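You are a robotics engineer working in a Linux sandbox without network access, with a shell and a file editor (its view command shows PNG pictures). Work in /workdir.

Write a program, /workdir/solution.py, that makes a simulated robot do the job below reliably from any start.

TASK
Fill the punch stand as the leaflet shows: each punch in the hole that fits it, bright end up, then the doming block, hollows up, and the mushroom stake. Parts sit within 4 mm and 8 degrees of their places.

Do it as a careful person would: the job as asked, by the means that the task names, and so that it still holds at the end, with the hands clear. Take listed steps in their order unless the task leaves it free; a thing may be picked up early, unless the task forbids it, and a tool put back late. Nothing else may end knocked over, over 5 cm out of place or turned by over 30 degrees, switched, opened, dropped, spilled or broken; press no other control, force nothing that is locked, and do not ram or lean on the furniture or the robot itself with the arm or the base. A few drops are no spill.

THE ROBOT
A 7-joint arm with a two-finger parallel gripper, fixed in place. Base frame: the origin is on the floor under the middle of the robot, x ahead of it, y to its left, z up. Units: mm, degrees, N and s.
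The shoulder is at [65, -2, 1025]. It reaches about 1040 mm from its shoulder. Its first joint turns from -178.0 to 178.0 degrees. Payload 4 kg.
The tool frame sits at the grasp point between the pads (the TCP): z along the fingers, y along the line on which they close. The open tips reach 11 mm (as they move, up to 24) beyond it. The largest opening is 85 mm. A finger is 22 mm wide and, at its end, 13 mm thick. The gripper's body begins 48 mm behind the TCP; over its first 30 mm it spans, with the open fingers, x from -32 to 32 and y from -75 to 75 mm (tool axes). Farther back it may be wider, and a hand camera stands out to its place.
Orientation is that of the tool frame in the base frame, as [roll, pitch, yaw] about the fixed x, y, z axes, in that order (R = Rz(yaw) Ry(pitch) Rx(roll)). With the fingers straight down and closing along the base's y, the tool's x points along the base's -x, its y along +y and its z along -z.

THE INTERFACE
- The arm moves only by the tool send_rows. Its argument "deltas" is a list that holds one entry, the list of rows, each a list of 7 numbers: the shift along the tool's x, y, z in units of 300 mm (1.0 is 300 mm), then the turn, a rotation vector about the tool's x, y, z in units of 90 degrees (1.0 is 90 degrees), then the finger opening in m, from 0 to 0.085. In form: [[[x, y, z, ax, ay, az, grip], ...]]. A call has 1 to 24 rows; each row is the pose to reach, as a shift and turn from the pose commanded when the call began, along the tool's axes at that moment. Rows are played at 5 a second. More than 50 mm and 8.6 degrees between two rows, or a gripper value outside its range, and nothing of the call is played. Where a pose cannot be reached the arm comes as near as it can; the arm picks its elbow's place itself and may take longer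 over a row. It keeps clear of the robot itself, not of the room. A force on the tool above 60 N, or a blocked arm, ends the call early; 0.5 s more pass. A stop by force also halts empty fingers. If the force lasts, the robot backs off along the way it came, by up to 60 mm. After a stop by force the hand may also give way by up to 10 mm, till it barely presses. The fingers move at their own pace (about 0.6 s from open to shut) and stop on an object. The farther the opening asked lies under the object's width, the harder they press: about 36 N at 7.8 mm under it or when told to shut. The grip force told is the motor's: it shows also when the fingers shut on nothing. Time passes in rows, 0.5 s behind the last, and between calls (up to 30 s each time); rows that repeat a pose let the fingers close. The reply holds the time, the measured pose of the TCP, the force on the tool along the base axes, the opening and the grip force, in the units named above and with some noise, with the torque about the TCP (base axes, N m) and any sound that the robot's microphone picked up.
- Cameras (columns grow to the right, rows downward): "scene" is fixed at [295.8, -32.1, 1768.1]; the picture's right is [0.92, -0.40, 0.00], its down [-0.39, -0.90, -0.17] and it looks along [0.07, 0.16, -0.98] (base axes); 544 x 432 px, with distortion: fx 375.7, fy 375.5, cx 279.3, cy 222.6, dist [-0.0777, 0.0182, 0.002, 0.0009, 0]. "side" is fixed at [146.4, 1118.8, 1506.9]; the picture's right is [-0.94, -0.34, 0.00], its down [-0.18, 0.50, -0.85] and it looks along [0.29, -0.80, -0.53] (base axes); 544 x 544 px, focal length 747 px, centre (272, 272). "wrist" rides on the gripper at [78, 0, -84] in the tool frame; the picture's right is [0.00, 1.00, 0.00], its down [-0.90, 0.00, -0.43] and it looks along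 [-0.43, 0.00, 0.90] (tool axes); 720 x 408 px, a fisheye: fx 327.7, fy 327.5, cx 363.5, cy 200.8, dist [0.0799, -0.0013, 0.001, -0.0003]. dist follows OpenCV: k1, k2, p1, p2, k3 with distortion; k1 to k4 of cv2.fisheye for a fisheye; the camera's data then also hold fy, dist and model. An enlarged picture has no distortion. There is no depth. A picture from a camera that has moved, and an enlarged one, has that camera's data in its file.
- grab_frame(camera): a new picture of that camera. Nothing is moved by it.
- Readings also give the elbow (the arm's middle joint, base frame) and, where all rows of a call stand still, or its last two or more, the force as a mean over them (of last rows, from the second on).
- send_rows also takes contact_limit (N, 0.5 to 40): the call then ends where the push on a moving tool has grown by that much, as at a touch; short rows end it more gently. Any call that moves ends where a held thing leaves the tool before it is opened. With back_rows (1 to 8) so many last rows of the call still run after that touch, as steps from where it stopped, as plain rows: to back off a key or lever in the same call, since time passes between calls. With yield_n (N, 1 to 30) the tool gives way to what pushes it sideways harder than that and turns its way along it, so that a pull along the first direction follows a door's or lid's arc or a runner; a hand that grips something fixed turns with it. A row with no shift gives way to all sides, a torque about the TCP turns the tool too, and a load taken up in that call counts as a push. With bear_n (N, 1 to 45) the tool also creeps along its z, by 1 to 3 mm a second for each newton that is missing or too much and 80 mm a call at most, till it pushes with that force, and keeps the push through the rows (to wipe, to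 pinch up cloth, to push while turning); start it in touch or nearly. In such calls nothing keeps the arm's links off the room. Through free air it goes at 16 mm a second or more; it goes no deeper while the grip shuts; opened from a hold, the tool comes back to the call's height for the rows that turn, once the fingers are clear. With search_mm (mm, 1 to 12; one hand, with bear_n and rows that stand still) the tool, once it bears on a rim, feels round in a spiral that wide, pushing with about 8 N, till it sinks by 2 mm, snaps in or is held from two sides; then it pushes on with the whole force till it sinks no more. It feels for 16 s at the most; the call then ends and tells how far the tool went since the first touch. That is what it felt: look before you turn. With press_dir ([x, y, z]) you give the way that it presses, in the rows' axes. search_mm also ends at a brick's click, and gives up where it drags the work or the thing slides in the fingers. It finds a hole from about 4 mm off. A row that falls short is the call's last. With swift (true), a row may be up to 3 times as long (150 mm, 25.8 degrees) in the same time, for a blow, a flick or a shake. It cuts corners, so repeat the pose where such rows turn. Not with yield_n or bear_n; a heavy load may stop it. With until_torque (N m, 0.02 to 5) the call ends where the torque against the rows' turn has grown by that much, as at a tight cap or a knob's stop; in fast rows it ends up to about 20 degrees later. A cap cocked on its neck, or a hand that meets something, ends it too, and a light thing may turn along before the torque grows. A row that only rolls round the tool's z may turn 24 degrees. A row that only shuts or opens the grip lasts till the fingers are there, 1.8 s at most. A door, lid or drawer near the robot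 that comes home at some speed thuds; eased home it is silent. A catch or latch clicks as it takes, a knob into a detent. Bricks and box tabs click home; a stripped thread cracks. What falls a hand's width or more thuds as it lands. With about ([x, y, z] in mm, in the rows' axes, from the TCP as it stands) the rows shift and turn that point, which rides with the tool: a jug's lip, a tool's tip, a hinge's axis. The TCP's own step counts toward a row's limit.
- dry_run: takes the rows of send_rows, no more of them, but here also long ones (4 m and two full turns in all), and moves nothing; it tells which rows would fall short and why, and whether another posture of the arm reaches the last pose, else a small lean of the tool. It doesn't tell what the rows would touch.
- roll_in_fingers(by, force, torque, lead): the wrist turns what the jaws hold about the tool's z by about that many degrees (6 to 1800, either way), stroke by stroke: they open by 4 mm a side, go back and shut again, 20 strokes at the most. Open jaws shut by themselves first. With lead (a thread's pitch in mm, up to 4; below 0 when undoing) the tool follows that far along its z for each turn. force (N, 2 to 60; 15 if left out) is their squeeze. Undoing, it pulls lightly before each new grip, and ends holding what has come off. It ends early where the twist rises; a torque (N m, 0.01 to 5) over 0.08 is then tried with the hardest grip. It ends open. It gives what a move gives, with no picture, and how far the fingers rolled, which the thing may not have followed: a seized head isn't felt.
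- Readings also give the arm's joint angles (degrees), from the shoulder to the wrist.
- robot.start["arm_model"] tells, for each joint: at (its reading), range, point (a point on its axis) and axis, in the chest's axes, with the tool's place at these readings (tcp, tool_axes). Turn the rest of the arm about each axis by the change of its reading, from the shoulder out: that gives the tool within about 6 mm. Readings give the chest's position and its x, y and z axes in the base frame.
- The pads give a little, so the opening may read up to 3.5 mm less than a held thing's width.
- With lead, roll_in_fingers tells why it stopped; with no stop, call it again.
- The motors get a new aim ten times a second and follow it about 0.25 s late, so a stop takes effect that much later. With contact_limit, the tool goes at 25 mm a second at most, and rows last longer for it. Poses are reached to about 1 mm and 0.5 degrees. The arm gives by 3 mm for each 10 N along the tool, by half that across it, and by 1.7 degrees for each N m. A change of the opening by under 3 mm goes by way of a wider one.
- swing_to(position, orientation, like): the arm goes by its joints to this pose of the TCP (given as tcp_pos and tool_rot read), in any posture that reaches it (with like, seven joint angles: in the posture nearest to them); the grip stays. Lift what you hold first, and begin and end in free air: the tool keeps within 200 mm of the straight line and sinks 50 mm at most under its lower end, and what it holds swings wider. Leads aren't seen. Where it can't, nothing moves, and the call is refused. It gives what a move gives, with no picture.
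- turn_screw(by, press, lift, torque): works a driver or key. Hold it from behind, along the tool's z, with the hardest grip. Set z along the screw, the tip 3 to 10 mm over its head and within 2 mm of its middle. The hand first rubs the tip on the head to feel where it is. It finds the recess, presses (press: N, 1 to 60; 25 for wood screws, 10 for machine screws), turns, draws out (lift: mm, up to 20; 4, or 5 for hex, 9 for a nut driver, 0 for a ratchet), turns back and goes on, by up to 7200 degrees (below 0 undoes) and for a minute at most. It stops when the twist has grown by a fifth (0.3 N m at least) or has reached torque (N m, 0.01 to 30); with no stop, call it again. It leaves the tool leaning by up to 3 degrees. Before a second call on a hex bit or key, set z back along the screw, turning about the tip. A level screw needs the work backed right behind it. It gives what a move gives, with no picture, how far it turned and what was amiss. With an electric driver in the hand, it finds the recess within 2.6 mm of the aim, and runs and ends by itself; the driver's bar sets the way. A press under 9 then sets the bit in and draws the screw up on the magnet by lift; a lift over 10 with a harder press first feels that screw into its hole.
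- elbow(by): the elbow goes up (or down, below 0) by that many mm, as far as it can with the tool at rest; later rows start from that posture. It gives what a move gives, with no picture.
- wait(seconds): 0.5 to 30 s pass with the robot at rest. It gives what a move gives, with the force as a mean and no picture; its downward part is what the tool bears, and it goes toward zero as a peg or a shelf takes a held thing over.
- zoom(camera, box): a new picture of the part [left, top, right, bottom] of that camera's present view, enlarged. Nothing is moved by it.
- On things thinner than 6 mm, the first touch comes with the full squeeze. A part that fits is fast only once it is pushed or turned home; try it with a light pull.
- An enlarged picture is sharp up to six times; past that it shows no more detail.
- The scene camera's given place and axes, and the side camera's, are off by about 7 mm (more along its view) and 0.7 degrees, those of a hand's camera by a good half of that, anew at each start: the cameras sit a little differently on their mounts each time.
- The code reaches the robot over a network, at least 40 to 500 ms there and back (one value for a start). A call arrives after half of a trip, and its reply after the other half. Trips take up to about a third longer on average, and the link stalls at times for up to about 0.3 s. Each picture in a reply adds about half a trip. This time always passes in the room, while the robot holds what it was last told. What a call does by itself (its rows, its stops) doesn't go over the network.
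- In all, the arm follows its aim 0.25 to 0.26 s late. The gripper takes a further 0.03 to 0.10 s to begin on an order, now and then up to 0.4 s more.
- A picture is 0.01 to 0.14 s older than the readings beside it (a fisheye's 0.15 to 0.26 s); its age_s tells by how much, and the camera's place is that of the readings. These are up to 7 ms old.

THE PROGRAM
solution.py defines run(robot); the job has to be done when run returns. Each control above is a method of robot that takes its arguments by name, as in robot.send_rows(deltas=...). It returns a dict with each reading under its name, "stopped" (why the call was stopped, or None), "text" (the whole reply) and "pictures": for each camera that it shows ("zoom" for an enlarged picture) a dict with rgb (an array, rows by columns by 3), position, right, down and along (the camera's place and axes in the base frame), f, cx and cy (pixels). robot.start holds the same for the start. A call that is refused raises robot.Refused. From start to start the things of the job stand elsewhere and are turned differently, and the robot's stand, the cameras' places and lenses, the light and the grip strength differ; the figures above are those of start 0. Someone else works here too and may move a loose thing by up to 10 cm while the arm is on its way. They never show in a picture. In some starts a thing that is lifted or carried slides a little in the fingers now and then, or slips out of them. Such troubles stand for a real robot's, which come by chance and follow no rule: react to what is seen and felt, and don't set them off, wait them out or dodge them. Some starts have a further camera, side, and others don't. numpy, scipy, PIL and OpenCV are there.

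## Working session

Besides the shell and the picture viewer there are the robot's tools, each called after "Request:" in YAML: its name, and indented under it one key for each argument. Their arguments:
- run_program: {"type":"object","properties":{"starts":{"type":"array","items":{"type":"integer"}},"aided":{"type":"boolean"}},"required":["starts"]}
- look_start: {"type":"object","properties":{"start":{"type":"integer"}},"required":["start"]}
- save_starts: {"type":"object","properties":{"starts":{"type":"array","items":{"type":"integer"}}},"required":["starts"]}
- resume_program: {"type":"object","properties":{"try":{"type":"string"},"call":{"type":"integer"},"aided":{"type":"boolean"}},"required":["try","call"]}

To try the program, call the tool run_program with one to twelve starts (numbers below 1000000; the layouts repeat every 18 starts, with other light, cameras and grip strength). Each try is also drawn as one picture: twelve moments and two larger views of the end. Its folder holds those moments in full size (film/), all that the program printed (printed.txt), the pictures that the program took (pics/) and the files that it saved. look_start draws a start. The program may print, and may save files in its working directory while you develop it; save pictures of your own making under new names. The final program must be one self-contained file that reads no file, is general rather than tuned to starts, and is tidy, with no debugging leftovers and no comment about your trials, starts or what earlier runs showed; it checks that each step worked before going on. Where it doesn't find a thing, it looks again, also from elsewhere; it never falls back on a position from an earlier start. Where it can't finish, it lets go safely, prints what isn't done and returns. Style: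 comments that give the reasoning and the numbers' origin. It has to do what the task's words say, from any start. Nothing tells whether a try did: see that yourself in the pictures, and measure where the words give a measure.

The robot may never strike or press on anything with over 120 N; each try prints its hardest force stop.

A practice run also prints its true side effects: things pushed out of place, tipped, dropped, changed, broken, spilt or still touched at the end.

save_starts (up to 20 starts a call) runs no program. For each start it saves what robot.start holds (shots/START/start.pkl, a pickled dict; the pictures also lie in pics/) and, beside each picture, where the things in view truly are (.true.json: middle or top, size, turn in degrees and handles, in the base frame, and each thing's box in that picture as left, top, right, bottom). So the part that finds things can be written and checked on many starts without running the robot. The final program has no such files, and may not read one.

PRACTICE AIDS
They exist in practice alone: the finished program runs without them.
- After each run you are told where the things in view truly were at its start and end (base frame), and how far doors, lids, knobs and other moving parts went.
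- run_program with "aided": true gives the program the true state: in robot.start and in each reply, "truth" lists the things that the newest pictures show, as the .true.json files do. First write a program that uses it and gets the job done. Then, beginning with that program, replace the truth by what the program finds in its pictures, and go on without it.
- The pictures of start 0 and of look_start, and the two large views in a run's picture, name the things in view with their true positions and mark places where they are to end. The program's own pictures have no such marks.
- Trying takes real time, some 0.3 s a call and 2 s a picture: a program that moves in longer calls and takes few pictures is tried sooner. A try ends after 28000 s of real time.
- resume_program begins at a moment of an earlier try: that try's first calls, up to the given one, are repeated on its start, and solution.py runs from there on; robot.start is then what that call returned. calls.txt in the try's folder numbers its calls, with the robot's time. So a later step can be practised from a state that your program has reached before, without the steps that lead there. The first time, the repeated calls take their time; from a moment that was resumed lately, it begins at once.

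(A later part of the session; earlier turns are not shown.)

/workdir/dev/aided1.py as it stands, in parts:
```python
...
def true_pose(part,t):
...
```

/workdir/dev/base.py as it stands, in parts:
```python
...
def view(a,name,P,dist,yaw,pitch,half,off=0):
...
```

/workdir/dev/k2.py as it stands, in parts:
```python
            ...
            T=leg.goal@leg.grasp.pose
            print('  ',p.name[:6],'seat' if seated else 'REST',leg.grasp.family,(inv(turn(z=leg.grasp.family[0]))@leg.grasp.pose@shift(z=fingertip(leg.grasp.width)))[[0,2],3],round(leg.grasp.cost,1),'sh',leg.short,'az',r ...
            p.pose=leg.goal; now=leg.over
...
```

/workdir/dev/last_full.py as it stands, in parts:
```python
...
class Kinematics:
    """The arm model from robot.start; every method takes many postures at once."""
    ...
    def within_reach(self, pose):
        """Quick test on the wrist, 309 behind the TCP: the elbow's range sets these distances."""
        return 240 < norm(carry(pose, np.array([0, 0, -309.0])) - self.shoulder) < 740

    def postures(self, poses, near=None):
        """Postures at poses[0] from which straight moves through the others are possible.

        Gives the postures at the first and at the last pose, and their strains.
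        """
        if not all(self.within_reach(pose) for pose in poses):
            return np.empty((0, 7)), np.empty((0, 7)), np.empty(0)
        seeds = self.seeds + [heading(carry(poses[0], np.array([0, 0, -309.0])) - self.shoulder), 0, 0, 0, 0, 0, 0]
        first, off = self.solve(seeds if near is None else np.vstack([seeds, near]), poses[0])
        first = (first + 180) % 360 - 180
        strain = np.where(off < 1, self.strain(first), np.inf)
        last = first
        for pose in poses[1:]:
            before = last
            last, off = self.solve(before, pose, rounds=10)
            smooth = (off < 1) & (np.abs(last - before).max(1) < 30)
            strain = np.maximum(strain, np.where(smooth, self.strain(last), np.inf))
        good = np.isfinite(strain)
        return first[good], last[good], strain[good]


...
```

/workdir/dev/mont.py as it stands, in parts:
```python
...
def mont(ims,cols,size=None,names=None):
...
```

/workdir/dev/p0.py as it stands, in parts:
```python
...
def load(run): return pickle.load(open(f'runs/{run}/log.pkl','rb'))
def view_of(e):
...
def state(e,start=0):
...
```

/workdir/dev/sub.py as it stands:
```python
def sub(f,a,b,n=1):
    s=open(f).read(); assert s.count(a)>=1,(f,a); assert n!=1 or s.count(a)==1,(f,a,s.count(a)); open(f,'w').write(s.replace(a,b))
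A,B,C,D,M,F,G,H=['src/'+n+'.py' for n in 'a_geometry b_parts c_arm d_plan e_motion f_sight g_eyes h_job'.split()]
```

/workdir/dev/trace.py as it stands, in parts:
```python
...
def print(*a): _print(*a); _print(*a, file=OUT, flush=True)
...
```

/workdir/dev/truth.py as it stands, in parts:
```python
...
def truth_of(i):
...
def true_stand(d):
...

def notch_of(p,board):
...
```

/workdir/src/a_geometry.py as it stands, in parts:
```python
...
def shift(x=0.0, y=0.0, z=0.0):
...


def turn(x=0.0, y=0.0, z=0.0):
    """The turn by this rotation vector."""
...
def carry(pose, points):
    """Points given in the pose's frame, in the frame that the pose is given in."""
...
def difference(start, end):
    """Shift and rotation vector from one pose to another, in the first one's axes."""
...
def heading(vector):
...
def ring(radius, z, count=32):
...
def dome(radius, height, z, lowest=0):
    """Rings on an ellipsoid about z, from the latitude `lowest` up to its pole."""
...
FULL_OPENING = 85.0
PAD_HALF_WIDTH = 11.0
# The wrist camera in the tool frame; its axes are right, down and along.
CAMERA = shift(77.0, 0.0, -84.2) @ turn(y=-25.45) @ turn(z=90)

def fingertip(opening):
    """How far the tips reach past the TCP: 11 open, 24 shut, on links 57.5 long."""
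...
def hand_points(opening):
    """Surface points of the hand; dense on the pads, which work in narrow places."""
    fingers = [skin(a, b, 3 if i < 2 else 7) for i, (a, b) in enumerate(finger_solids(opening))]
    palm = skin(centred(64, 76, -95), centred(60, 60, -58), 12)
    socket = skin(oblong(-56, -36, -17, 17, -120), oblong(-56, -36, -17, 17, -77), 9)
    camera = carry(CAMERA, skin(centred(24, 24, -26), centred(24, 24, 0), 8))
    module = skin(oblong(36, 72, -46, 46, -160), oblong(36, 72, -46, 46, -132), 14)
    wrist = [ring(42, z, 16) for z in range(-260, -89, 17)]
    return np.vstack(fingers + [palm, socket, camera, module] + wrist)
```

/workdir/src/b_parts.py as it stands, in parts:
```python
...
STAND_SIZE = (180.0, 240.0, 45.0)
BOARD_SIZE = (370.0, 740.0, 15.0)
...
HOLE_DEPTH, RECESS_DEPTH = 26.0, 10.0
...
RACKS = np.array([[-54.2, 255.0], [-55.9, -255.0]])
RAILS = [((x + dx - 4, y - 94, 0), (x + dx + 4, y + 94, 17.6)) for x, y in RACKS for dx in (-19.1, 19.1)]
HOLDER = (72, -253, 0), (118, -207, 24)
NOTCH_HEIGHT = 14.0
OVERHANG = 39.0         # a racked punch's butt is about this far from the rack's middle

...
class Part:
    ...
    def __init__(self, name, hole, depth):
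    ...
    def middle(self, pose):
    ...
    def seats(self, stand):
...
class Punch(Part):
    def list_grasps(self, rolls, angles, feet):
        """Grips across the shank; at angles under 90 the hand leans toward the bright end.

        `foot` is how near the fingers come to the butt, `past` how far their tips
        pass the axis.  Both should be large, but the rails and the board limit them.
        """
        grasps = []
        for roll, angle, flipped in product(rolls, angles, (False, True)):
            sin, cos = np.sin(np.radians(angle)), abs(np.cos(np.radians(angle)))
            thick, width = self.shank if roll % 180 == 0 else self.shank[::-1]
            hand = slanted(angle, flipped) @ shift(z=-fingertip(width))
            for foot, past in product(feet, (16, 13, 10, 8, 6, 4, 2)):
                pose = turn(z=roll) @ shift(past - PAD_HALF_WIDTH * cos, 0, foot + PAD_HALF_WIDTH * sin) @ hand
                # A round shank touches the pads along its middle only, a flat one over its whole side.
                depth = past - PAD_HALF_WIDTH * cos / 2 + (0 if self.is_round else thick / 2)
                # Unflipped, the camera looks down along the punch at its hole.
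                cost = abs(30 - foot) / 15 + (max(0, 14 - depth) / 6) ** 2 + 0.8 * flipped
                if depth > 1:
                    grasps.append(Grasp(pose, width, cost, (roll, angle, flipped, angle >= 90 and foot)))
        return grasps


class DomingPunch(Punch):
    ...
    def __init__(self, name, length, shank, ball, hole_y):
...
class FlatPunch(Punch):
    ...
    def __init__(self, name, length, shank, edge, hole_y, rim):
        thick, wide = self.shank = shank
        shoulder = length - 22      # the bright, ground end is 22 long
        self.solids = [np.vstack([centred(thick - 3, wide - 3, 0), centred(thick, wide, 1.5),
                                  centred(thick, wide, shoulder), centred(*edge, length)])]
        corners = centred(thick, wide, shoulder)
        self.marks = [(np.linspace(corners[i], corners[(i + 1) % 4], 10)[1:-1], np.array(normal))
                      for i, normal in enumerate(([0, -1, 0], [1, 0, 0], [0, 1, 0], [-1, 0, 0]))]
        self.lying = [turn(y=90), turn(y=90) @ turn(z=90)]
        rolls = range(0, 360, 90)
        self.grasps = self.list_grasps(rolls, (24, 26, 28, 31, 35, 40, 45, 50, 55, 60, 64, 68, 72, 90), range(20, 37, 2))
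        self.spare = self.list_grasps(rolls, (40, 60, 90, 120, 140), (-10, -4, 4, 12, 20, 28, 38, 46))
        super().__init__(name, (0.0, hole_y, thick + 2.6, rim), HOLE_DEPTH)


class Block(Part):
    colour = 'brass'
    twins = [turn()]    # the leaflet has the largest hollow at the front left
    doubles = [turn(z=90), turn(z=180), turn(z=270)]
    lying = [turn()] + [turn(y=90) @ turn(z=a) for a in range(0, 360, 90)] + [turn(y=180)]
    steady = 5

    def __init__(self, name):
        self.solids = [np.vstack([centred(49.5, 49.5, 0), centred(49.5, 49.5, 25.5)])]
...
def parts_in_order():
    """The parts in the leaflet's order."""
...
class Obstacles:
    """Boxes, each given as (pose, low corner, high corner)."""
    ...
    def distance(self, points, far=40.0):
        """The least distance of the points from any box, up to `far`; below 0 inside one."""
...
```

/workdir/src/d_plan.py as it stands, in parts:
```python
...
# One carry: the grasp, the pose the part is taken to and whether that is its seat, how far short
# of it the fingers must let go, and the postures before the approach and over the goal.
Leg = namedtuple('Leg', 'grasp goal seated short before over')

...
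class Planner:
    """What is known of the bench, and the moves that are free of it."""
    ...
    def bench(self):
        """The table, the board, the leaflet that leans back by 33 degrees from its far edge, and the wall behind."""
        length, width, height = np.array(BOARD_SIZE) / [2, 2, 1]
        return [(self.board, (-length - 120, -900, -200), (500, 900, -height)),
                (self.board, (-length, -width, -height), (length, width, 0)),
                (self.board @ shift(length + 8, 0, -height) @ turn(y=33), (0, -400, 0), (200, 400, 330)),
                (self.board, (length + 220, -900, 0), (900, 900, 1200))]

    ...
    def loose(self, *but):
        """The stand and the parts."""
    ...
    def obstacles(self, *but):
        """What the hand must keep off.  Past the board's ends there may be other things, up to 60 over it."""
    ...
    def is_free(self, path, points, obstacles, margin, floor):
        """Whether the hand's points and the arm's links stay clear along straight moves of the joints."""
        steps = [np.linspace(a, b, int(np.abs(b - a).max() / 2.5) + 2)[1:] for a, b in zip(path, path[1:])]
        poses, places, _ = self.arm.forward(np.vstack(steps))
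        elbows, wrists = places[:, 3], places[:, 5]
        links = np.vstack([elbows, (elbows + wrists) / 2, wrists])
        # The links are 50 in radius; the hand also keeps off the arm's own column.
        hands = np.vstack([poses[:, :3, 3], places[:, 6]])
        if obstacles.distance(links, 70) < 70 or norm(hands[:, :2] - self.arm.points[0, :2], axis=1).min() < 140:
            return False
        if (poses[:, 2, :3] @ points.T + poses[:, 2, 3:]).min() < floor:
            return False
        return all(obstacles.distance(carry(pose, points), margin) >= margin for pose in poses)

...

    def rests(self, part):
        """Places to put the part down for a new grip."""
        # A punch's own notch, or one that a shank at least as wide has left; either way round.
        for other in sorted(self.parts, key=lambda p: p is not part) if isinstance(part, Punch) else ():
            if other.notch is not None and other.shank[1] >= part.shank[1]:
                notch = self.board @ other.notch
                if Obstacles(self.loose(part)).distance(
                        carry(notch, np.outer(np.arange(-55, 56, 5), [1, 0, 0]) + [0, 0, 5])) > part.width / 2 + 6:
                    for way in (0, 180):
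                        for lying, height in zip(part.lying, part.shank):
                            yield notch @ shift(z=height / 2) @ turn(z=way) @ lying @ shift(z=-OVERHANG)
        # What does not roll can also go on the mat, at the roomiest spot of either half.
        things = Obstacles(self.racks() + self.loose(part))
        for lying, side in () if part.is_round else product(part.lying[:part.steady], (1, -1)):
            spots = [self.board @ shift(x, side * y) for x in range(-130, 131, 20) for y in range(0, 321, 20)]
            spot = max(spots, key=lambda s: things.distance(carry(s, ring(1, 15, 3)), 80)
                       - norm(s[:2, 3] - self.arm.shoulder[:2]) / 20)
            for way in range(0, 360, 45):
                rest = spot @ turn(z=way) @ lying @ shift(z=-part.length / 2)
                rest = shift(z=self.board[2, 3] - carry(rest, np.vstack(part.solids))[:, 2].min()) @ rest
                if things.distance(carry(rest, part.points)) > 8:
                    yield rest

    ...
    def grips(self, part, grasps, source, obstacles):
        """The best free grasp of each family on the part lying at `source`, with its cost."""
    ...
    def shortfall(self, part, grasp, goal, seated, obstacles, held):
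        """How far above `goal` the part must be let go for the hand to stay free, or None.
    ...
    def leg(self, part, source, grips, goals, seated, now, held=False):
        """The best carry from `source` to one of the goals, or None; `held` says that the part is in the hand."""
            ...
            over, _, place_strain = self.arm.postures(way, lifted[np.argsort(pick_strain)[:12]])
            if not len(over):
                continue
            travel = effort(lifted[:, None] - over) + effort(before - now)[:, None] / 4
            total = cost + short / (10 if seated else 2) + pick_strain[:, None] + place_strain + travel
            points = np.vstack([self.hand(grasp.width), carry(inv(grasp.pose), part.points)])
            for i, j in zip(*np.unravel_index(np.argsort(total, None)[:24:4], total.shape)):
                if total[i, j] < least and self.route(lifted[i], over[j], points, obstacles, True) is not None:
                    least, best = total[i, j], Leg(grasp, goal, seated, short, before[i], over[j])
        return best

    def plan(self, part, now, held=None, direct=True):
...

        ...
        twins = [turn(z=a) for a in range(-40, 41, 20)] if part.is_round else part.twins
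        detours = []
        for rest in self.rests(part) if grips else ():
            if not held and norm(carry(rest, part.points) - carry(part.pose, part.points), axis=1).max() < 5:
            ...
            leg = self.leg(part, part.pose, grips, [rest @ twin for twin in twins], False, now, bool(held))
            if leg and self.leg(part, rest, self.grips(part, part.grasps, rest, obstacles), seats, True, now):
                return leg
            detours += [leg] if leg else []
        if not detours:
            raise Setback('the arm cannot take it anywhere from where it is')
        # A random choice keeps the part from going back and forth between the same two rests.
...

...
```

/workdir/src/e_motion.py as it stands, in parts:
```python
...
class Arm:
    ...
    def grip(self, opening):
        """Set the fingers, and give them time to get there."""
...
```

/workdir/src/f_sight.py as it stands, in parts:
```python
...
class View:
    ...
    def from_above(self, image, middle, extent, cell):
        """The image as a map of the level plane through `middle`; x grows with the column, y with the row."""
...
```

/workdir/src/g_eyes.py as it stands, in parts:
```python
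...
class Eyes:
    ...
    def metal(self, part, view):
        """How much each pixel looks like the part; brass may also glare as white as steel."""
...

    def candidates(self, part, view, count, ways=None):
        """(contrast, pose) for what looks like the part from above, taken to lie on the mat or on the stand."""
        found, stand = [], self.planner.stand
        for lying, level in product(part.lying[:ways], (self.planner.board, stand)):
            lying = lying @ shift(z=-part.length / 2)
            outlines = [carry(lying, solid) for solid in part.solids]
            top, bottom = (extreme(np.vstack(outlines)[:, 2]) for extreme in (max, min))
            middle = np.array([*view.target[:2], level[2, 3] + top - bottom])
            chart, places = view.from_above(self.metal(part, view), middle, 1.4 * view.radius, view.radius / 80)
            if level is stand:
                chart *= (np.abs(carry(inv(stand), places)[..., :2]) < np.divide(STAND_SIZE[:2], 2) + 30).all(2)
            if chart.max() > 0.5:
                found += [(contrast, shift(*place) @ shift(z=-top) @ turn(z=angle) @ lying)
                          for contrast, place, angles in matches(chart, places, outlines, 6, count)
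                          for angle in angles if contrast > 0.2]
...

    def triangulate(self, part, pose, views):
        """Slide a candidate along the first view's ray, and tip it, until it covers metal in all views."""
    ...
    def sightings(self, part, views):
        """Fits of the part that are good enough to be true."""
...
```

```bash
cd /workdir && export OMP_NUM_THREADS=1 OPENBLAS_NUM_THREADS=1 && cat > dev/q4.py <<'E'
exec(open('dev/p0.py').read())
L=load('011_start49'); parts,P,E=state(L[14],49); p=parts[8]; vs=[view_of(L[13]),view_of(L[14])]
print(E.plain)
for c,pose in E.candidates(p,vs[0],3): print(round(c,2),p.middle(pose),pose[:3,2],'tri',p.middle(E.triangulate(p,pose,vs)))
ims=[]
for v in vs: ims+=[v.image[...,::-1].astype(np.uint8).copy(),cv2.cvtColor((E.metal(p,v)*255).astype(np.uint8),cv2.COLOR_GRAY2BGR)]
cv2.imwrite('v/a.png',mont(ims,4,400,list('abcd')))
E
python3 dev/q4.py | head -30
```

```text
0.3767976
0.5 [463.5 595.4 757.4] [0. 0. 1.] tri [463.4 594.8 766.4]
0.5 [463.5 595.4 757.4] [0. 0. 1.] tri [463.5 595.2 760.4]
0.5 [463.5 595.4 757.4] [0. 0. 1.] tri [463.4 595.  763.4]
0.5 [463.5 595.4 757.4] [0. 0. 1.] tri [463.5 595.2 760.4]
0.45 [530.  691.6 757.4] [0. 0. 1.] tri [532.1 695.  748.4]
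0.45 [530.  691.6 757.4] [0. 0. 1.] tri [527.3 687.1 769.4]
0.45 [530.  691.6 757.4] [0. 0. 1.] tri [528.  688.2 766.4]
0.45 [530.  691.6 757.4] [0. 0. 1.] tri [532.1 695.  748.4]
0.4 [575.5 626.9 757.4] [0. 0. 1.] tri [576.6 627.4 754.4]
0.4 [575.5 626.9 757.4] [0. 0. 1.] tri [576.6 627.4 754.4]
0.4 [575.5 626.9 757.4] [0. 0. 1.] tri [575.5 626.9 757.4]
0.4 [575.5 626.9 757.4] [0. 0. 1.] tri [576.6 627.4 754.4]
0.47 [458.3 588.4 769.4] [-0.1  1.   0. ] tri [458.3 588.6 763.4]
0.47 [458.3 588.4 769.4] [ 0.1 -1.   0. ] tri [458.3 588.2 772.4]
0.45 [509.  681.1 769.4] [1. 0. 0.] tri [505.1 672.6 793.4]
0.45 [509.  681.1 769.4] [-1.  0.  0.] tri [508.  679.  775.4]
0.36 [355.  693.4 769.4] [0. 1. 0.] tri [357.1 691.  775.4]
0.36 [355.  693.4 769.4] [-0. -1.  0.] tri [356.1 692.2 772.4]
0.47 [458.3 588.4 769.4] [-0.1  1.   0. ] tri [458.3 588.6 763.4]
0.47 [458.3 588.4 769.4] [ 0.1 -1.   0. ] tri [458.3 587.9 778.4]
0.45 [509.  681.1 769.4] [1. 0. 0.] tri [505.1 672.6 793.4]
0.45 [509.  681.1 769.4] [-1.  0.  0.] tri [508.  679.  775.4]
0.36 [355.  693.4 769.4] [0. 1. 0.] tri [357.1 691.  775.4]
0.36 [355.  693.4 769.4] [-0. -1.  0.] tri [356.1 692.2 772.4]
0.47 [458.3 588.4 769.4] [-0.1  1.   0. ] tri [458.3 588.6 763.4]
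0.47 [458.3 588.4 769.4] [ 0.1 -1.   0. ] tri [458.3 588.1 775.4]
0.45 [509.  681.1 769.4] [1. 0. 0.] tri [505.1 672.6 793.4]
0.45 [509.  681.1 769.4] [-1.  0.  0.] tri [508.  679.  775.4]
0.36 [355.  693.4 769.4] [0. 1. 0.] tri [357.1 691.  775.4]
```

View /workdir/v/a.png

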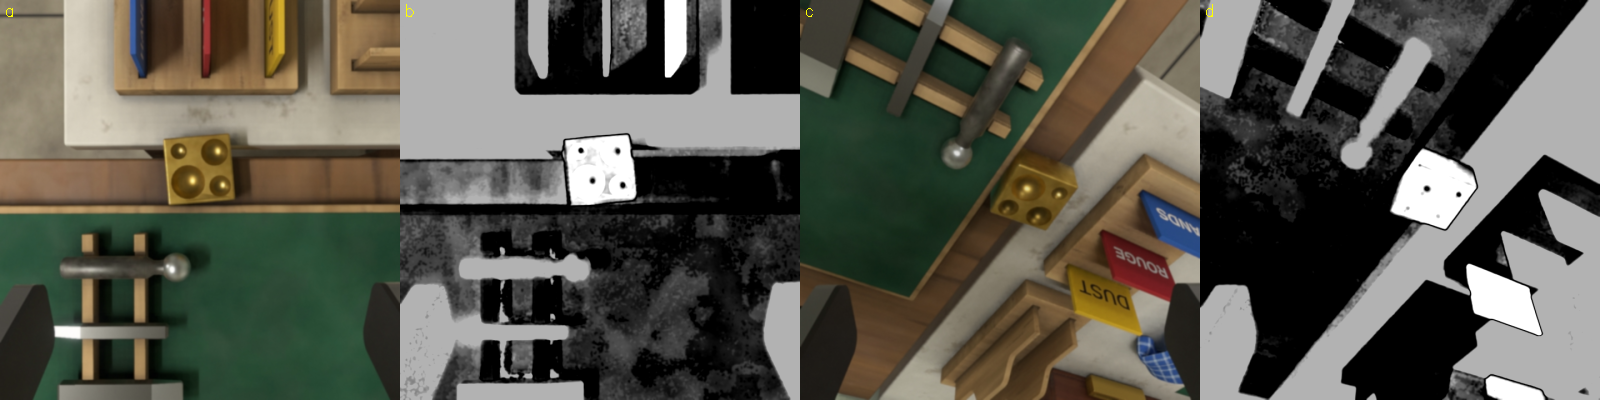

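```bash
cd /workdir && export OMP_NUM_THREADS=1 OPENBLAS_NUM_THREADS=1 && python3 - <<'E'
exec(open('dev/sub.py').read())
# wrist in the hand model
sub(A,"""PAD_HALF_WIDTH = 11.0
""","""PAD_HALF_WIDTH = 11.0
WRIST = np.array([0, 0, -309.0])    # the middle of the wrist joint in the tool frame, from the arm model
""")
sub(A,"""    wrist = [ring(42, z, 16) for z in range(-260, -89, 17)]
    return np.vstack(fingers + [palm, socket, camera, module] + wrist)""","""    flange = [ring(42, z, 16) for z in range(-260, -89, 17)]
    wrist = dome(65, 65, 0, -80)[::5] + WRIST
    return np.vstack(fingers + [palm, socket, camera, module, wrist] + flange)""")
sub(C,'''"""Quick test on the wrist, 309 behind the TCP: the elbow's range sets these distances."""
        return 240 < norm(carry(pose, np.array([0, 0, -309.0])) - self.shoulder) < 740''','''"""Quick test on the wrist's distance from the shoulder, which the elbow's range limits."""
        return 240 < norm(carry(pose, WRIST) - self.shoulder) < 740''')
sub(C,"carry(poses[0], np.array([0, 0, -309.0]))","carry(poses[0], WRIST)")
sub(D,'''        links = np.vstack([elbows, (elbows + wrists) / 2, wrists])
''','''        links = np.vstack([elbows, (elbows + wrists) / 2])
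''')
sub(D,"(0, -400, 0), (200, 400, 330))","(0, -340, 0), (200, 340, 330))")
# rails
sub(B,"RAILS = [((x + dx - 4, y - 94, 0), (x + dx + 4, y + 94, 17.6)) for x, y in RACKS for dx in (-19.1, 19.1)]\n",
 "RAIL_HEIGHT, NOTCH_HEIGHT = 17.6, 14.0\nRAILS = [((x + dx - 4, y - 94, 0), (x + dx + 4, y + 94, RAIL_HEIGHT)) for x, y in RACKS for dx in (-19.1, 19.1)]\n")
sub(B,"NOTCH_HEIGHT = 14.0\nOVERHANG","OVERHANG")
sub(B,"(16, 13, 10, 8, 6, 4, 2)","(16, 13, 10, 8, 6, 4, 2, 0)")
sub(B,"""        super().__init__(name, (0.0, hole_y, thick + 2.6, rim), HOLE_DEPTH)
""","""        super().__init__(name, (0.0, hole_y, thick + 2.6, rim), HOLE_DEPTH)

    def upright(self, pose):
        \"\"\"If it lies all but level, the rest of its slant is the camera's error.\"\"\"
        pose = super().upright(pose) @ shift(z=self.length / 2)
        for lying in self.lying:
            level = shift(*pose[:3, 3]) @ turn(z=heading(pose[:3, 2])) @ lying
            if norm(difference(pose, level)[1]) < 3:
                pose = level
        return pose @ shift(z=-self.length / 2)
""")
s=open(D).read(); i=s.index("    def rests("); j=s.index("        # What does not roll can also go")
s=s[:i]+'''    def berths(self, part):
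        """Places on the racks for a punch, as the pose midway between the rails that it lies on and its overhang."""
        racked = sorted((other for other in self.parts if other.notch is not None), key=lambda p: p.notch[1, 3])
        if part.is_round:
            # Its own notch, or one that a shank at least as wide has left.
            return [(other.notch, OVERHANG) for other in racked if other.shank[1] >= part.shank[1]]
        # A flat one lies on the rails' tops between two notches.  There, and slid along by 7, the
        # rails leave more room for a slanted grip.
        tops = [(a.notch + b.notch) / 2 @ shift(0, (a.shank[1] - b.shank[1]) / 4, RAIL_HEIGHT - NOTCH_HEIGHT)
                for a, b in zip(racked, racked[1:]) if b.notch[1, 3] - a.notch[1, 3] < 60]
        return list(product(tops, (OVERHANG + 7, OVERHANG)))

    def rests(self, part):
        """Places to put the part down for a new grip; the nearest on the racks come first."""
        things = Obstacles(self.loose(part))
        berths = [(self.board @ place, overhang) for place, overhang in self.berths(part)] if isinstance(part, Punch) else []
        for place, overhang in sorted(berths, key=lambda berth: norm(berth[0][:3, 3] - part.pose[:3, 3])):
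            for way, (lying, height) in product((0, 180), zip(part.lying, part.shank)):
                rest = place @ shift(z=height / 2) @ turn(z=way) @ lying @ shift(z=-overhang)
                if things.distance(carry(rest, part.points)) > 8:
                    yield rest
'''+s[j:]
open(D,'w').write(s)
sub(D,"""# of it the fingers must let go, and the postures before the approach and over the goal.
Leg = namedtuple('Leg', 'grasp goal seated short before over')""","""# of it the fingers must let go, the postures before the approach and over the goal, and its cost.
Leg = namedtuple('Leg', 'grasp goal seated short before over cost')""")
sub(D,"least, best = total[i, j], Leg(grasp, goal, seated, short, before[i], over[j])","least, best = total[i, j], Leg(grasp, goal, seated, short, before[i], over[j], total[i, j])")
sub(D,'''        detours = []
''','''        ways, detours = [], []
''')
sub(D,'''            if leg and self.leg(part, rest, self.grips(part, part.grasps, rest, obstacles), seats, True, now):
                return leg
            detours += [leg] if leg else []
        if not detours:
''','''            if leg is None:
                continue
            detours.append(leg)
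            sequel = self.leg(part, rest, self.grips(part, part.grasps, rest, obstacles), seats, True, leg.over)
            # The second carry counts double: it must still be possible with the part a little off its rest.
            ways += [(leg.cost + 2 * sequel.cost, leg)] if sequel else []
            if len(ways) == 4:
                break
        if ways:
            return min(ways, key=lambda way: way[0])[1]
        if not detours:
''')
s=open(G).read(); i=s.index("    def candidates("); j=s.index("            if chart.max() > 0.5:")
s=s[:i]+'''    def candidates(self, part, view, count, ways=None):
        """(contrast, pose) for what looks like the part from above, taken to lie on the board, stand or table."""
        found, board = [], self.planner.board
        # Each level: its top, its size, and whether the part is sought on it or round it.
        levels = ((board, BOARD_SIZE, 1), (self.planner.stand, STAND_SIZE, 1),
                  (board @ shift(z=-BOARD_SIZE[2]), BOARD_SIZE, -1))
        for lying, (level, size, side) in product(part.lying[:ways], levels):
            lying = lying @ shift(z=-part.length / 2)
            outlines = [carry(lying, solid) for solid in part.solids]
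            top, bottom = (extreme(np.vstack(outlines)[:, 2]) for extreme in (max, min))
            middle = np.array([*view.target[:2], level[2, 3] + top - bottom])
            chart, places = view.from_above(self.metal(part, view), middle, 1.4 * view.radius, view.radius / 80)
            chart *= side * (np.abs(carry(inv(level), places)[..., :2]) - np.divide(size[:2], 2)).max(2) < 30
'''+s[j:]
open(G,'w').write(s)
E
sed -i 's/leg.before,leg.over,round/leg.before,leg.over,"c%.1f"%leg.cost,carry(inv(P.board),leg.goal[:3,3]),round/' dev/k2.py
cat > dev/q4.py <<'E'
exec(open('dev/p0.py').read())
L=load('011_start49')
for i in (13,15,57):
  parts,P,E=state(L[i+1],49); p=parts[8]; vs=[view_of(L[i]),view_of(L[i+1])]; t=time.time()
  print(i,[(round(m.score),round(m.quality,2),p.middle(m.pose)) for m in sorted(E.sightings(p,vs),key=lambda m:-m.score)[:2]],time.time()-t)
E
python3 dev/q4.py; (python3 dev/k2.py 0 1 2 3 4 5 7 > /tmp/k2a.txt 2>&1 &  python3 dev/k2.py 8 10 11 13 14 16 17 > /tmp/k2b.txt 2>&1; wait); cat /tmp/k2a.txt /tmp/k2b.txt | grep '==\|REST\|FAIL\|Error' | cut -c1-50 | awk '/==/{printf "\n%s: ",$3; next}{printf "%s-%s ",$1,$2}'; echo; cat /tmp/k2a.txt /tmp/k2b.txt | grep -A1 'REST' | grep -v '^--' | grep 'slim\|wide' | sed 's/az .*\] c/ c/' | cut -c1-140
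```

```text
13 [(209, np.float64(0.84), array([459.3, 599.4, 742.4])), (209, np.float64(0.84), array([459.3, 599.4, 742.4]))] 29.36703372001648
15 [(211, np.float64(0.85), array([459.2, 599.5, 742.3])), (211, np.float64(0.85), array([459.2, 599.5, 742.3]))] 27.704949855804443
57 [(199, np.float64(0.8), array([459.6, 599.3, 742.6])), (199, np.float64(0.8), array([459.6, 599.3, 742.6]))] 34.13845658302307

0: wide-l slim-p broad-REST 
1: medium-REST slim-p broad-REST 
2: medium-REST slim-p broad-REST doming-REST 
3: wide-l slim-p broad-REST 
4: small-REST medium-REST big-do broad-REST doming-REST 
5: wide-l slim-p broad-REST 
7: medium-REST wide-l slim-p broad-REST doming-REST 
8: medium-REST slim-p broad-REST doming-REST 
10: medium-REST wide-l slim-p doming-REST 
11: medium-REST broad-REST 
13: big-do slim-p broad-REST 
14: medium-REST slim-p broad-REST 
16: wide-l slim-p broad-REST doming-REST 
17: wide-l slim-p broad-REST 
   wide l REST (0, 90, False, 32) [ 0. 43.] 1.7 sh 2.0  c4.7 [-15. 258.  24.] 27.9
   wide l seat (0, 28, False, False) [-10.  35.] 4.2 sh 0.0  c9.6 [-25.  40.  19.] 1.2
   slim p REST (0, 60, False, False) [ 4. 36.] 0.6 sh 0.0  c2.9 [ -8. 300.  21.] 37.3
   slim p seat (0, 24, True, False) [-0. 34.] 1.6 sh 10.0  c6.0 [-25. -15.  19.] 0.9
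   slim p REST (0, 60, False, False) [ 4. 36.] 0.6 sh 0.0  c2.8 [ -8. 301.  21.] 28.2
   slim p seat (0, 35, False, False) [ 4. 36.] 0.1 sh 0.0  c2.4 [-25. -15.  19.] 0.8
   slim p REST (0, 90, False, 28) [13. 39.] 0.1 sh 0.0  c1.8 [ -17. -304.   21.] 6.0
   slim p seat (0, 50, False, False) [ 6. 34.] 0.3 sh 4.0  c6.8 [-25. -15.  19.] 0.6
   wide l REST (0, 90, False, 32) [ 0. 43.] 1.7 sh 0.0  c3.5 [ -17. -304.   24.] 19.5
   wide l seat (0, 24, False, False) [-10.  40.] 4.8 sh 0.0  c10.9 [-25.  40.  19.] 1.1
   slim p REST (0, 90, False, 28) [13. 39.] 0.1 sh 0.0  c2.1 [-15. 301.  21.] 38.6
   slim p seat (0, 28, False, False) [-4. 39.] 2.7 sh 0.0  c8.0 [-25. -15.  19.] 0.8
   wide l REST (0, 90, False, 32) [ 0. 43.] 1.7 sh 2.0  c4.7 [-15. 258.  24.] 30.7
   wide l seat (0, 28, False, False) [-10.  35.] 4.2 sh 0.0  c8.5 [-25.  40.  19.] 1.7
   slim p REST (0, 60, False, False) [ 4. 36.] 0.6 sh 0.0  c3.0 [ -8. 301.  21.] 42.7
   slim p seat (0, 35, False, False) [ 4. 36.] 0.1 sh 0.0  c4.0 [-25. -15.  19.] 1.2
   wide l REST (0, 72, False, False) [ 7. 38.] 0.1 sh 0.0  c2.5 [ -10. -206.   24.] 12.0
   wide l seat (0, 50, False, False) [ 9. 38.] 0.0 sh 0.0  c6.8 [-25.  40.  19.] 0.5
   slim p REST (0, 68, False, False) [ 6. 36.] 0.4 sh 2.0  c3.8 [ -10. -304.   21.] 9.0
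   slim p seat (0, 35, False, False) [ 4. 36.] 0.1 sh 0.0  c5.0 [-25. -15.  19.] 1.0
   slim p REST (0, 90, False, 28) [13. 39.] 0.1 sh 0.0  c1.9 [ -17. -304.   21.] 10.2
   slim p seat (0, 45, False, False) [ 5. 34.] 0.3 sh 4.0  c3.8 [-25. -15.  19.] 1.4
   wide l REST (0, 90, False, 28) [16. 39.] 0.1 sh 0.0  c1.9 [ -17. -207.   24.] 7.6
   wide l seat (0, 40, False, False) [ 2. 37.] 0.1 sh 0.0  c2.2 [-25.  40.  19.] 1.1
   slim p REST (0, 90, False, 28) [13. 39.] 0.1 sh 0.0  c1.9 [ -17. -258.   21.] 5.2
   slim p seat (0, 45, False, False) [ 5. 34.] 0.3 sh 4.0  c3.1 [-25. -15.  19.] 1.0
   slim p REST (0, 60, False, False) [ 4. 36.] 0.6 sh 0.0  c2.6 [ -8. 301.  21.] 16.7
   slim p seat (0, 31, True, False) [ 4. 34.] 1.1 sh 2.0  c5.4 [-25. -15.  19.] 0.9
   slim p REST (0, 68, False, False) [ 4. 38.] 0.7 sh 0.0  c1.1 [-102. -257.   21.] 6.6
   slim p seat (0, 55, True, False) [ 7. 41.] 0.9 sh 0.0  c7.2 [-25. -15.  19.] 0.7
   wide l REST (0, 90, False, 32) [ 0. 43.] 1.7 sh 0.0  c3.5 [ -10. -304.   24.] 15.0
   wide l seat (0, 28, False, False) [-10.  35.] 4.2 sh 0.0  c9.0 [-25.  40.  19.] 0.9
   slim p REST (0, 60, False, False) [ 4. 36.] 0.6 sh 0.0  c3.1 [ -8. 301.  21.] 17.3
   slim p seat (0, 35, False, False) [ 4. 36.] 0.1 sh 0.0  c4.6 [-25. -15.  19.] 0.7
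   wide l REST (0, 90, False, 32) [ 0. 43.] 1.7 sh 0.0  c3.5 [ -17. -304.   24.] 19.0
   wide l seat (0, 24, False, False) [-10.  40.] 4.8 sh 0.0  c10.9 [-25.  40.  19.] 1.1
   slim p REST (0, 90, False, 28) [13. 39.] 0.1 sh 0.0  c2.1 [-15. 300.  21.] 21.5
   slim p seat (0, 28, True, False) [ 0. 31.] 1.9 sh 4.0  c7.2 [-25. -15.  19.] 0.9
```

```bash
cd /workdir && export OMP_NUM_THREADS=1 OPENBLAS_NUM_THREADS=1 && python3 - <<'E'
exec(open('dev/sub.py').read())
sub(D,'''            if len(ways) == 4:
                break
''','''            # Easy carries cost about 3 each.  The longer the search takes, the more may be paid.
            if any(cost < 9 + len(ways) for cost, _ in ways):
                break
''')
E
(python3 dev/k2.py 0 1 2 3 4 5 7 > /tmp/k2a.txt 2>&1 &  python3 dev/k2.py 8 10 11 13 14 16 17 > /tmp/k2b.txt 2>&1; wait); cat /tmp/k2a.txt /tmp/k2b.txt | sed 's/az .*\] c/ c/' | awk '/==/{s=$3; next} /REST/{r=$0; next} {c=0; for(i=1;i<=NF;i++) if($i ~ /^c[0-9]/) c=substr($i,2)+0; if (c>6 || /FAIL/) print s, r, "||", $0; r=""}' | sed 's/  */ /g' | cut -c1-190;  cat /tmp/k2a.txt /tmp/k2b.txt | awk '/==/{printf "%s:%d ",s,t; s=$3; t=0; next}{t+=$NF}'
```

```text
Still running in the background as job /tmp/bash_jobs.1000/87b41e0482fd (pid 4253).
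```

```bash
cat /tmp/bash_jobs.1000/87b41e0482fd/stdout; cd /workdir; cat src/*.py dev/trace.py > solution.py
```

```text
3 || narrow seat (0, 28, False, False) [-6. 39.] 3.2 sh 0.0 c6.9 [-25. 90. 19.] 1.3
3 slim p REST (0, 90, False, 28) [13. 39.] 0.1 sh 0.0 c2.1 [-15. 301. 21.] 66.7 || slim p seat (0, 28, False, False) [-4. 39.] 2.7 sh 0.0 c8.0 [-25. -15. 19.] 1.5
3 broad REST (0, 90, False, 30) [16. 41.] 0.0 sh 0.0 c1.8 [-15. 301. 22.] 80.1 || broad seat (0, 26, False, False) [-4. 41.] 2.4 sh 0.0 c6.9 [-25. -75. 19.] 1.4
4 small REST (-20, 90, False, 28, 'spare') [10. 39.] 0.6 sh 0.0 c4.3 [ -95. -328. 20.] 2.8 || small seat (0, 68, False, False) [-0. 36.] 4.3 sh 8.0 c7.8 [22. 32. 19.] 0.7
7 wide l REST (0, 72, False, False) [ 7. 38.] 0.1 sh 0.0 c2.5 [ -10. -206. 24.] 33.1 || wide l seat (0, 50, False, False) [ 9. 38.] 0.0 sh 0.0 c6.8 [-25. 40. 19.] 0.5
13 || small seat (0, 72, True, False) [13. 34.] 1.2 sh 6.0 c6.8 [22. 32. 19.] 0.5
13 || wide l seat (0, 45, True, False) [ 2. 36.] 1.0 sh 2.0 c6.1 [-25. 40. 19.] 1.8
17 slim p REST (0, 60, False, False) [ 4. 36.] 0.6 sh 0.0 c3.1 [ -8. 300. 21.] 64.3 || slim p seat (0, 26, True, False) [ 0. 35.] 1.6 sh 10.0 c6.7 [-25. -15. 19.] 1.4
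:0 0:128 1:47 2:51 3:210 4:28 5:78 7:63 8:30 10:25 11:20 13:68 14:41 16:89 
```

```bash
cd /workdir && export OMP_NUM_THREADS=1 OPENBLAS_NUM_THREADS=1 && grep -A17 'start 4' /tmp/k2a.txt | sed 's/  */ /g' | cut -c1-190; cat > dev/q5.py <<'E'
exec(open('dev/p0.py').read())
def tip(g): return (inv(turn(z=g.family[0]))@g.pose@shift(z=fingertip(g.width)))[[0,2],3]
i=4;k=1
st=pickle.load(open(f'shots/{i}/start.pkl','rb')); K=Kinematics(st); d=truth_of(i)
parts=parts_in_order(); P=Planner(K,parts); P.stand=true_stand(d); P.board=P.stand@shift(25,0,-45)
for p in parts: p.pose=true_pose(p,d[p.name]); p.notch=notch_of(p,P.board)
for p in parts[:k]: p.pose=p.seats(P.stand)[0]
p=parts[k]; now=np.array(st['joint angles']); ob=P.obstacles(p); seats=p.seats(P.stand)
for rest in P.rests(p):
  print(p.middle(rest),rest[:3,2])
  for c,g in P.grips(p,p.grasps,rest,ob):
    pick=rest@g.pose; way=[pick@shift(z=-60),pick,shift(z=24)@pick]
    print('pick',g.family,round(c,1),tip(g),len(P.arm.postures(way,now)[0]),[(round(heading((s@g.pose)[:3,2])),float(x)) for s in seats if P.arm.within_reach(s@g.pose) and (x:=P.shortfall(p,g,s,True,ob,False)) is not None], round(ob.distance(carry(way[0],WRIST[None]),200)))
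E
python3 dev/q5.py | cut -c1-220
```

```text
== start 4 [377. 302.]
 tiny d seat (0, 68, False, False) [12. 34.] 0.4 sh 6.0 az -40 [ 45. 59. -7. 54. -11. 81. -47.] [ 81. 66. 9. 72. 50. 86. -140.] c2.9 [22. 85. 19.] 1.5
 small REST (-20, 90, False, 28, 'spare') [10. 39.] 0.6 sh 0.0 az 90 [ -33. 25. -5. 127. -24. 40. -131.] [-29. 30. -4. 130. -31. 33. 54.] c4.3 [ -95. -328. 20.] 2.8
 small seat (0, 68, False, False) [-0. 36.] 4.3 sh 8.0 az 120 [-26. 49. 8. 95. -23. 80. 55.] [ 3. 60. -7. 90. -56. 78. 149.] c7.8 [22. 32. 19.] 0.7
 medium REST (0, 90, False, 26) [16. 37.] 0.3 sh 0.0 az 180 [ 63. 66. -10. 35. 9. 80. -68.] [ 63. 68. -9. 37. 9. 76. 112.] c2.0 [-15. 326. 22.] 1.8
 medium seat (0, 60, False, False) [10. 36.] 0.3 sh 4.0 az 140 [83. 58. 4. 60. 30. 60. 84.] [ 9. 61. -1. 75. -41. 92. 148.] c2.4 [ 22. -25. 19.] 1.7
 big do REST (0, 90, False, 30) [16. 41.] 0.0 sh 0.0 az 0 [-17. 25. -39. 130. 29. 33. 136.] [-12. 30. -34. 132. 38. 27. -53.] c3.3 [ -95. -233. 24.] 2.1
 big do seat (0, 72, False, False) [13. 38.] 0.1 sh 2.0 az 80 [ -6. 34. -22. 110. 9. 56. -21.] [-26. 58. -14. 128. 96. -60. 4.] c2.4 [ 22. -85. 19.] 1.0
 narrow seat (0, 68, False, False) [ 9. 36.] 0.3 sh 4.0 az 0 [ 69. 53. -15. 70. -141. -60. -98.] [ 80. 54. -10. 116. -89. -76. 11.] c2.9 [-25. 90. 19.] 1.4
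 wide l seat (0, 68, False, False) [ 6. 38.] 0.1 sh 2.0 az 0 [ 22. 36. 10. 104. -12. 62. -5.] [ 87. 52. -1. 126. -88. -69. 2.] c2.3 [-25. 40. 19.] 1.7
 slim p seat (0, 72, False, False) [ 7. 38.] 0.3 sh 2.0 az 0 [ 15. 32. 16. 112. -10. 55. 8.] [ 86. 57. -3. 135. -85. -75. -12.] c3.5 [-25. -15. 19.] 1.5
 broad REST (0, 64, False, False) [ 5. 38.] 0.2 sh 0.0 az 0 [ 46. 70. -14. 31. -8. 95. -52.] [ 64. 49. -16. 88. 52. 50. 69.] c2.7 [ -8. 204. 22.] 8.1
 broad seat (0, 26, True, False) [ 3. 33.] 1.0 sh 0.0 az 0 [ 90. 63. -9. 92. 78. 76. -154.] [ 34. 22. -23. 133. 73. 31. 60.] c4.4 [-25. -75. 19.] 1.4
 doming REST (270, 15, False) [2. 7.] 0.3 sh 0.0 az -45 [45. 63. -4. 43. -3. 61. 27.] [ 60. 64. -1. 48. 16. 73. -110.] c1.7 [ 50. 220. 0.] 1.1
 doming seat (0, 0, False) [0. 7.] 0.0 sh 4.0 az 0 [ 57. 58. 11. 52. -10. 71. -3.] [ 60. 34. 11. 105. -9. 43. -45.] c1.2 [-75. 52. 35.] 0.5
 mushro seat (270, 0, False) [ 0. 62.] 0.0 sh 0.0 az -90 [ 8. 28. -1. 100. 1. 52. -100.] [ 40. 20. -3. 115. 1. 45. -134.] c0.3 [-75. -55. 19.] 1.3
== start 5 [527. 102.]
 tiny d seat (0, 68, False, False) [12. 34.] 0.4 sh 6.0 az -60 [ 29. 59. 8. 55. -16. 87. -20.] [ 57. 64. 12. 77. 53. 79. -140.] c3.0 [22. 85. 19.] 2.5
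[351.1 -26.  765.5] [1. 0. 0.]
pick (0, 90, False, 30) 0.2 [16. 41.] 32 [] 200
pick (0, 72, False, False) 0.4 [12.6 36.5] 32 [] 200
pick (0, 90, False, 28) 0.1 [16. 39.] 32 [] 200
pick (0, 90, False, 26) 0.4 [16. 37.] 32 [] 200
pick (0, 68, False, False) 0.4 [11.9 36.2] 31 [(0, 8.0), (20, 8.0), (60, 8.0), (80, 8.0), (100, 8.0), (120, 8.0), (-20, 8.0)] 200
pick (0, 64, False, False) 0.7 [ 8.2 35.9] 30 [(0, 4.0), (20, 4.0), (60, 4.0), (80, 4.0), (100, 4.0), (120, 4.0), (-20, 4.0)] 200
pick (0, 60, False, False) 0.7 [ 7.5 35.5] 29 [(0, 4.0), (20, 4.0), (60, 4.0), (80, 4.0), (100, 4.0), (120, 4.0), (140, 4.0)] 200
pick (0, 55, False, False) 0.7 [ 6.7 35. ] 28 [(0, 4.0), (20, 4.0), (60, 4.0), (80, 4.0), (100, 4.0), (120, 4.0), (140, 4.0)] 200
pick (0, 90, True, 30) 1.0 [16. 41.] 31 [] 200
pick (0, 72, True, False) 1.2 [12.6 36.5] 29 [(120, 4.0)] 200
pick (0, 90, True, 28) 0.9 [16. 39.] 31 [] 200
pick (0, 90, True, 26) 1.2 [16. 37.] 31 [] 200
pick (0, 68, True, False) 1.2 [11.9 36.2] 29 [(120, 4.0)] 200
pick (0, 64, True, False) 1.5 [ 8.2 35.9] 29 [(120, 4.0)] 200
pick (0, 60, True, False) 1.5 [ 7.5 35.5] 29 [(120, 4.0), (140, 4.0)] 200
pick (0, 55, True, False) 1.5 [ 6.7 35. ] 31 [(0, 8.0), (20, 8.0), (60, 8.0), (80, 8.0), (100, 8.0), (120, 4.0), (140, 4.0)] 200
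[341.1 -26.  765.5] [-1.  0.  0.]
pick (0, 90, False, 30) 0.2 [16. 41.] 31 [] 200
pick (0, 90, False, 28) 0.1 [16. 39.] 31 [] 200
pick (0, 90, False, 26) 0.4 [16. 37.] 31 [] 200
pick (0, 90, True, 30) 1.0 [16. 41.] 32 [] 200
pick (0, 90, True, 28) 0.9 [16. 39.] 32 [] 200
pick (0, 90, True, 26) 1.2 [16. 37.] 32 [] 200
```

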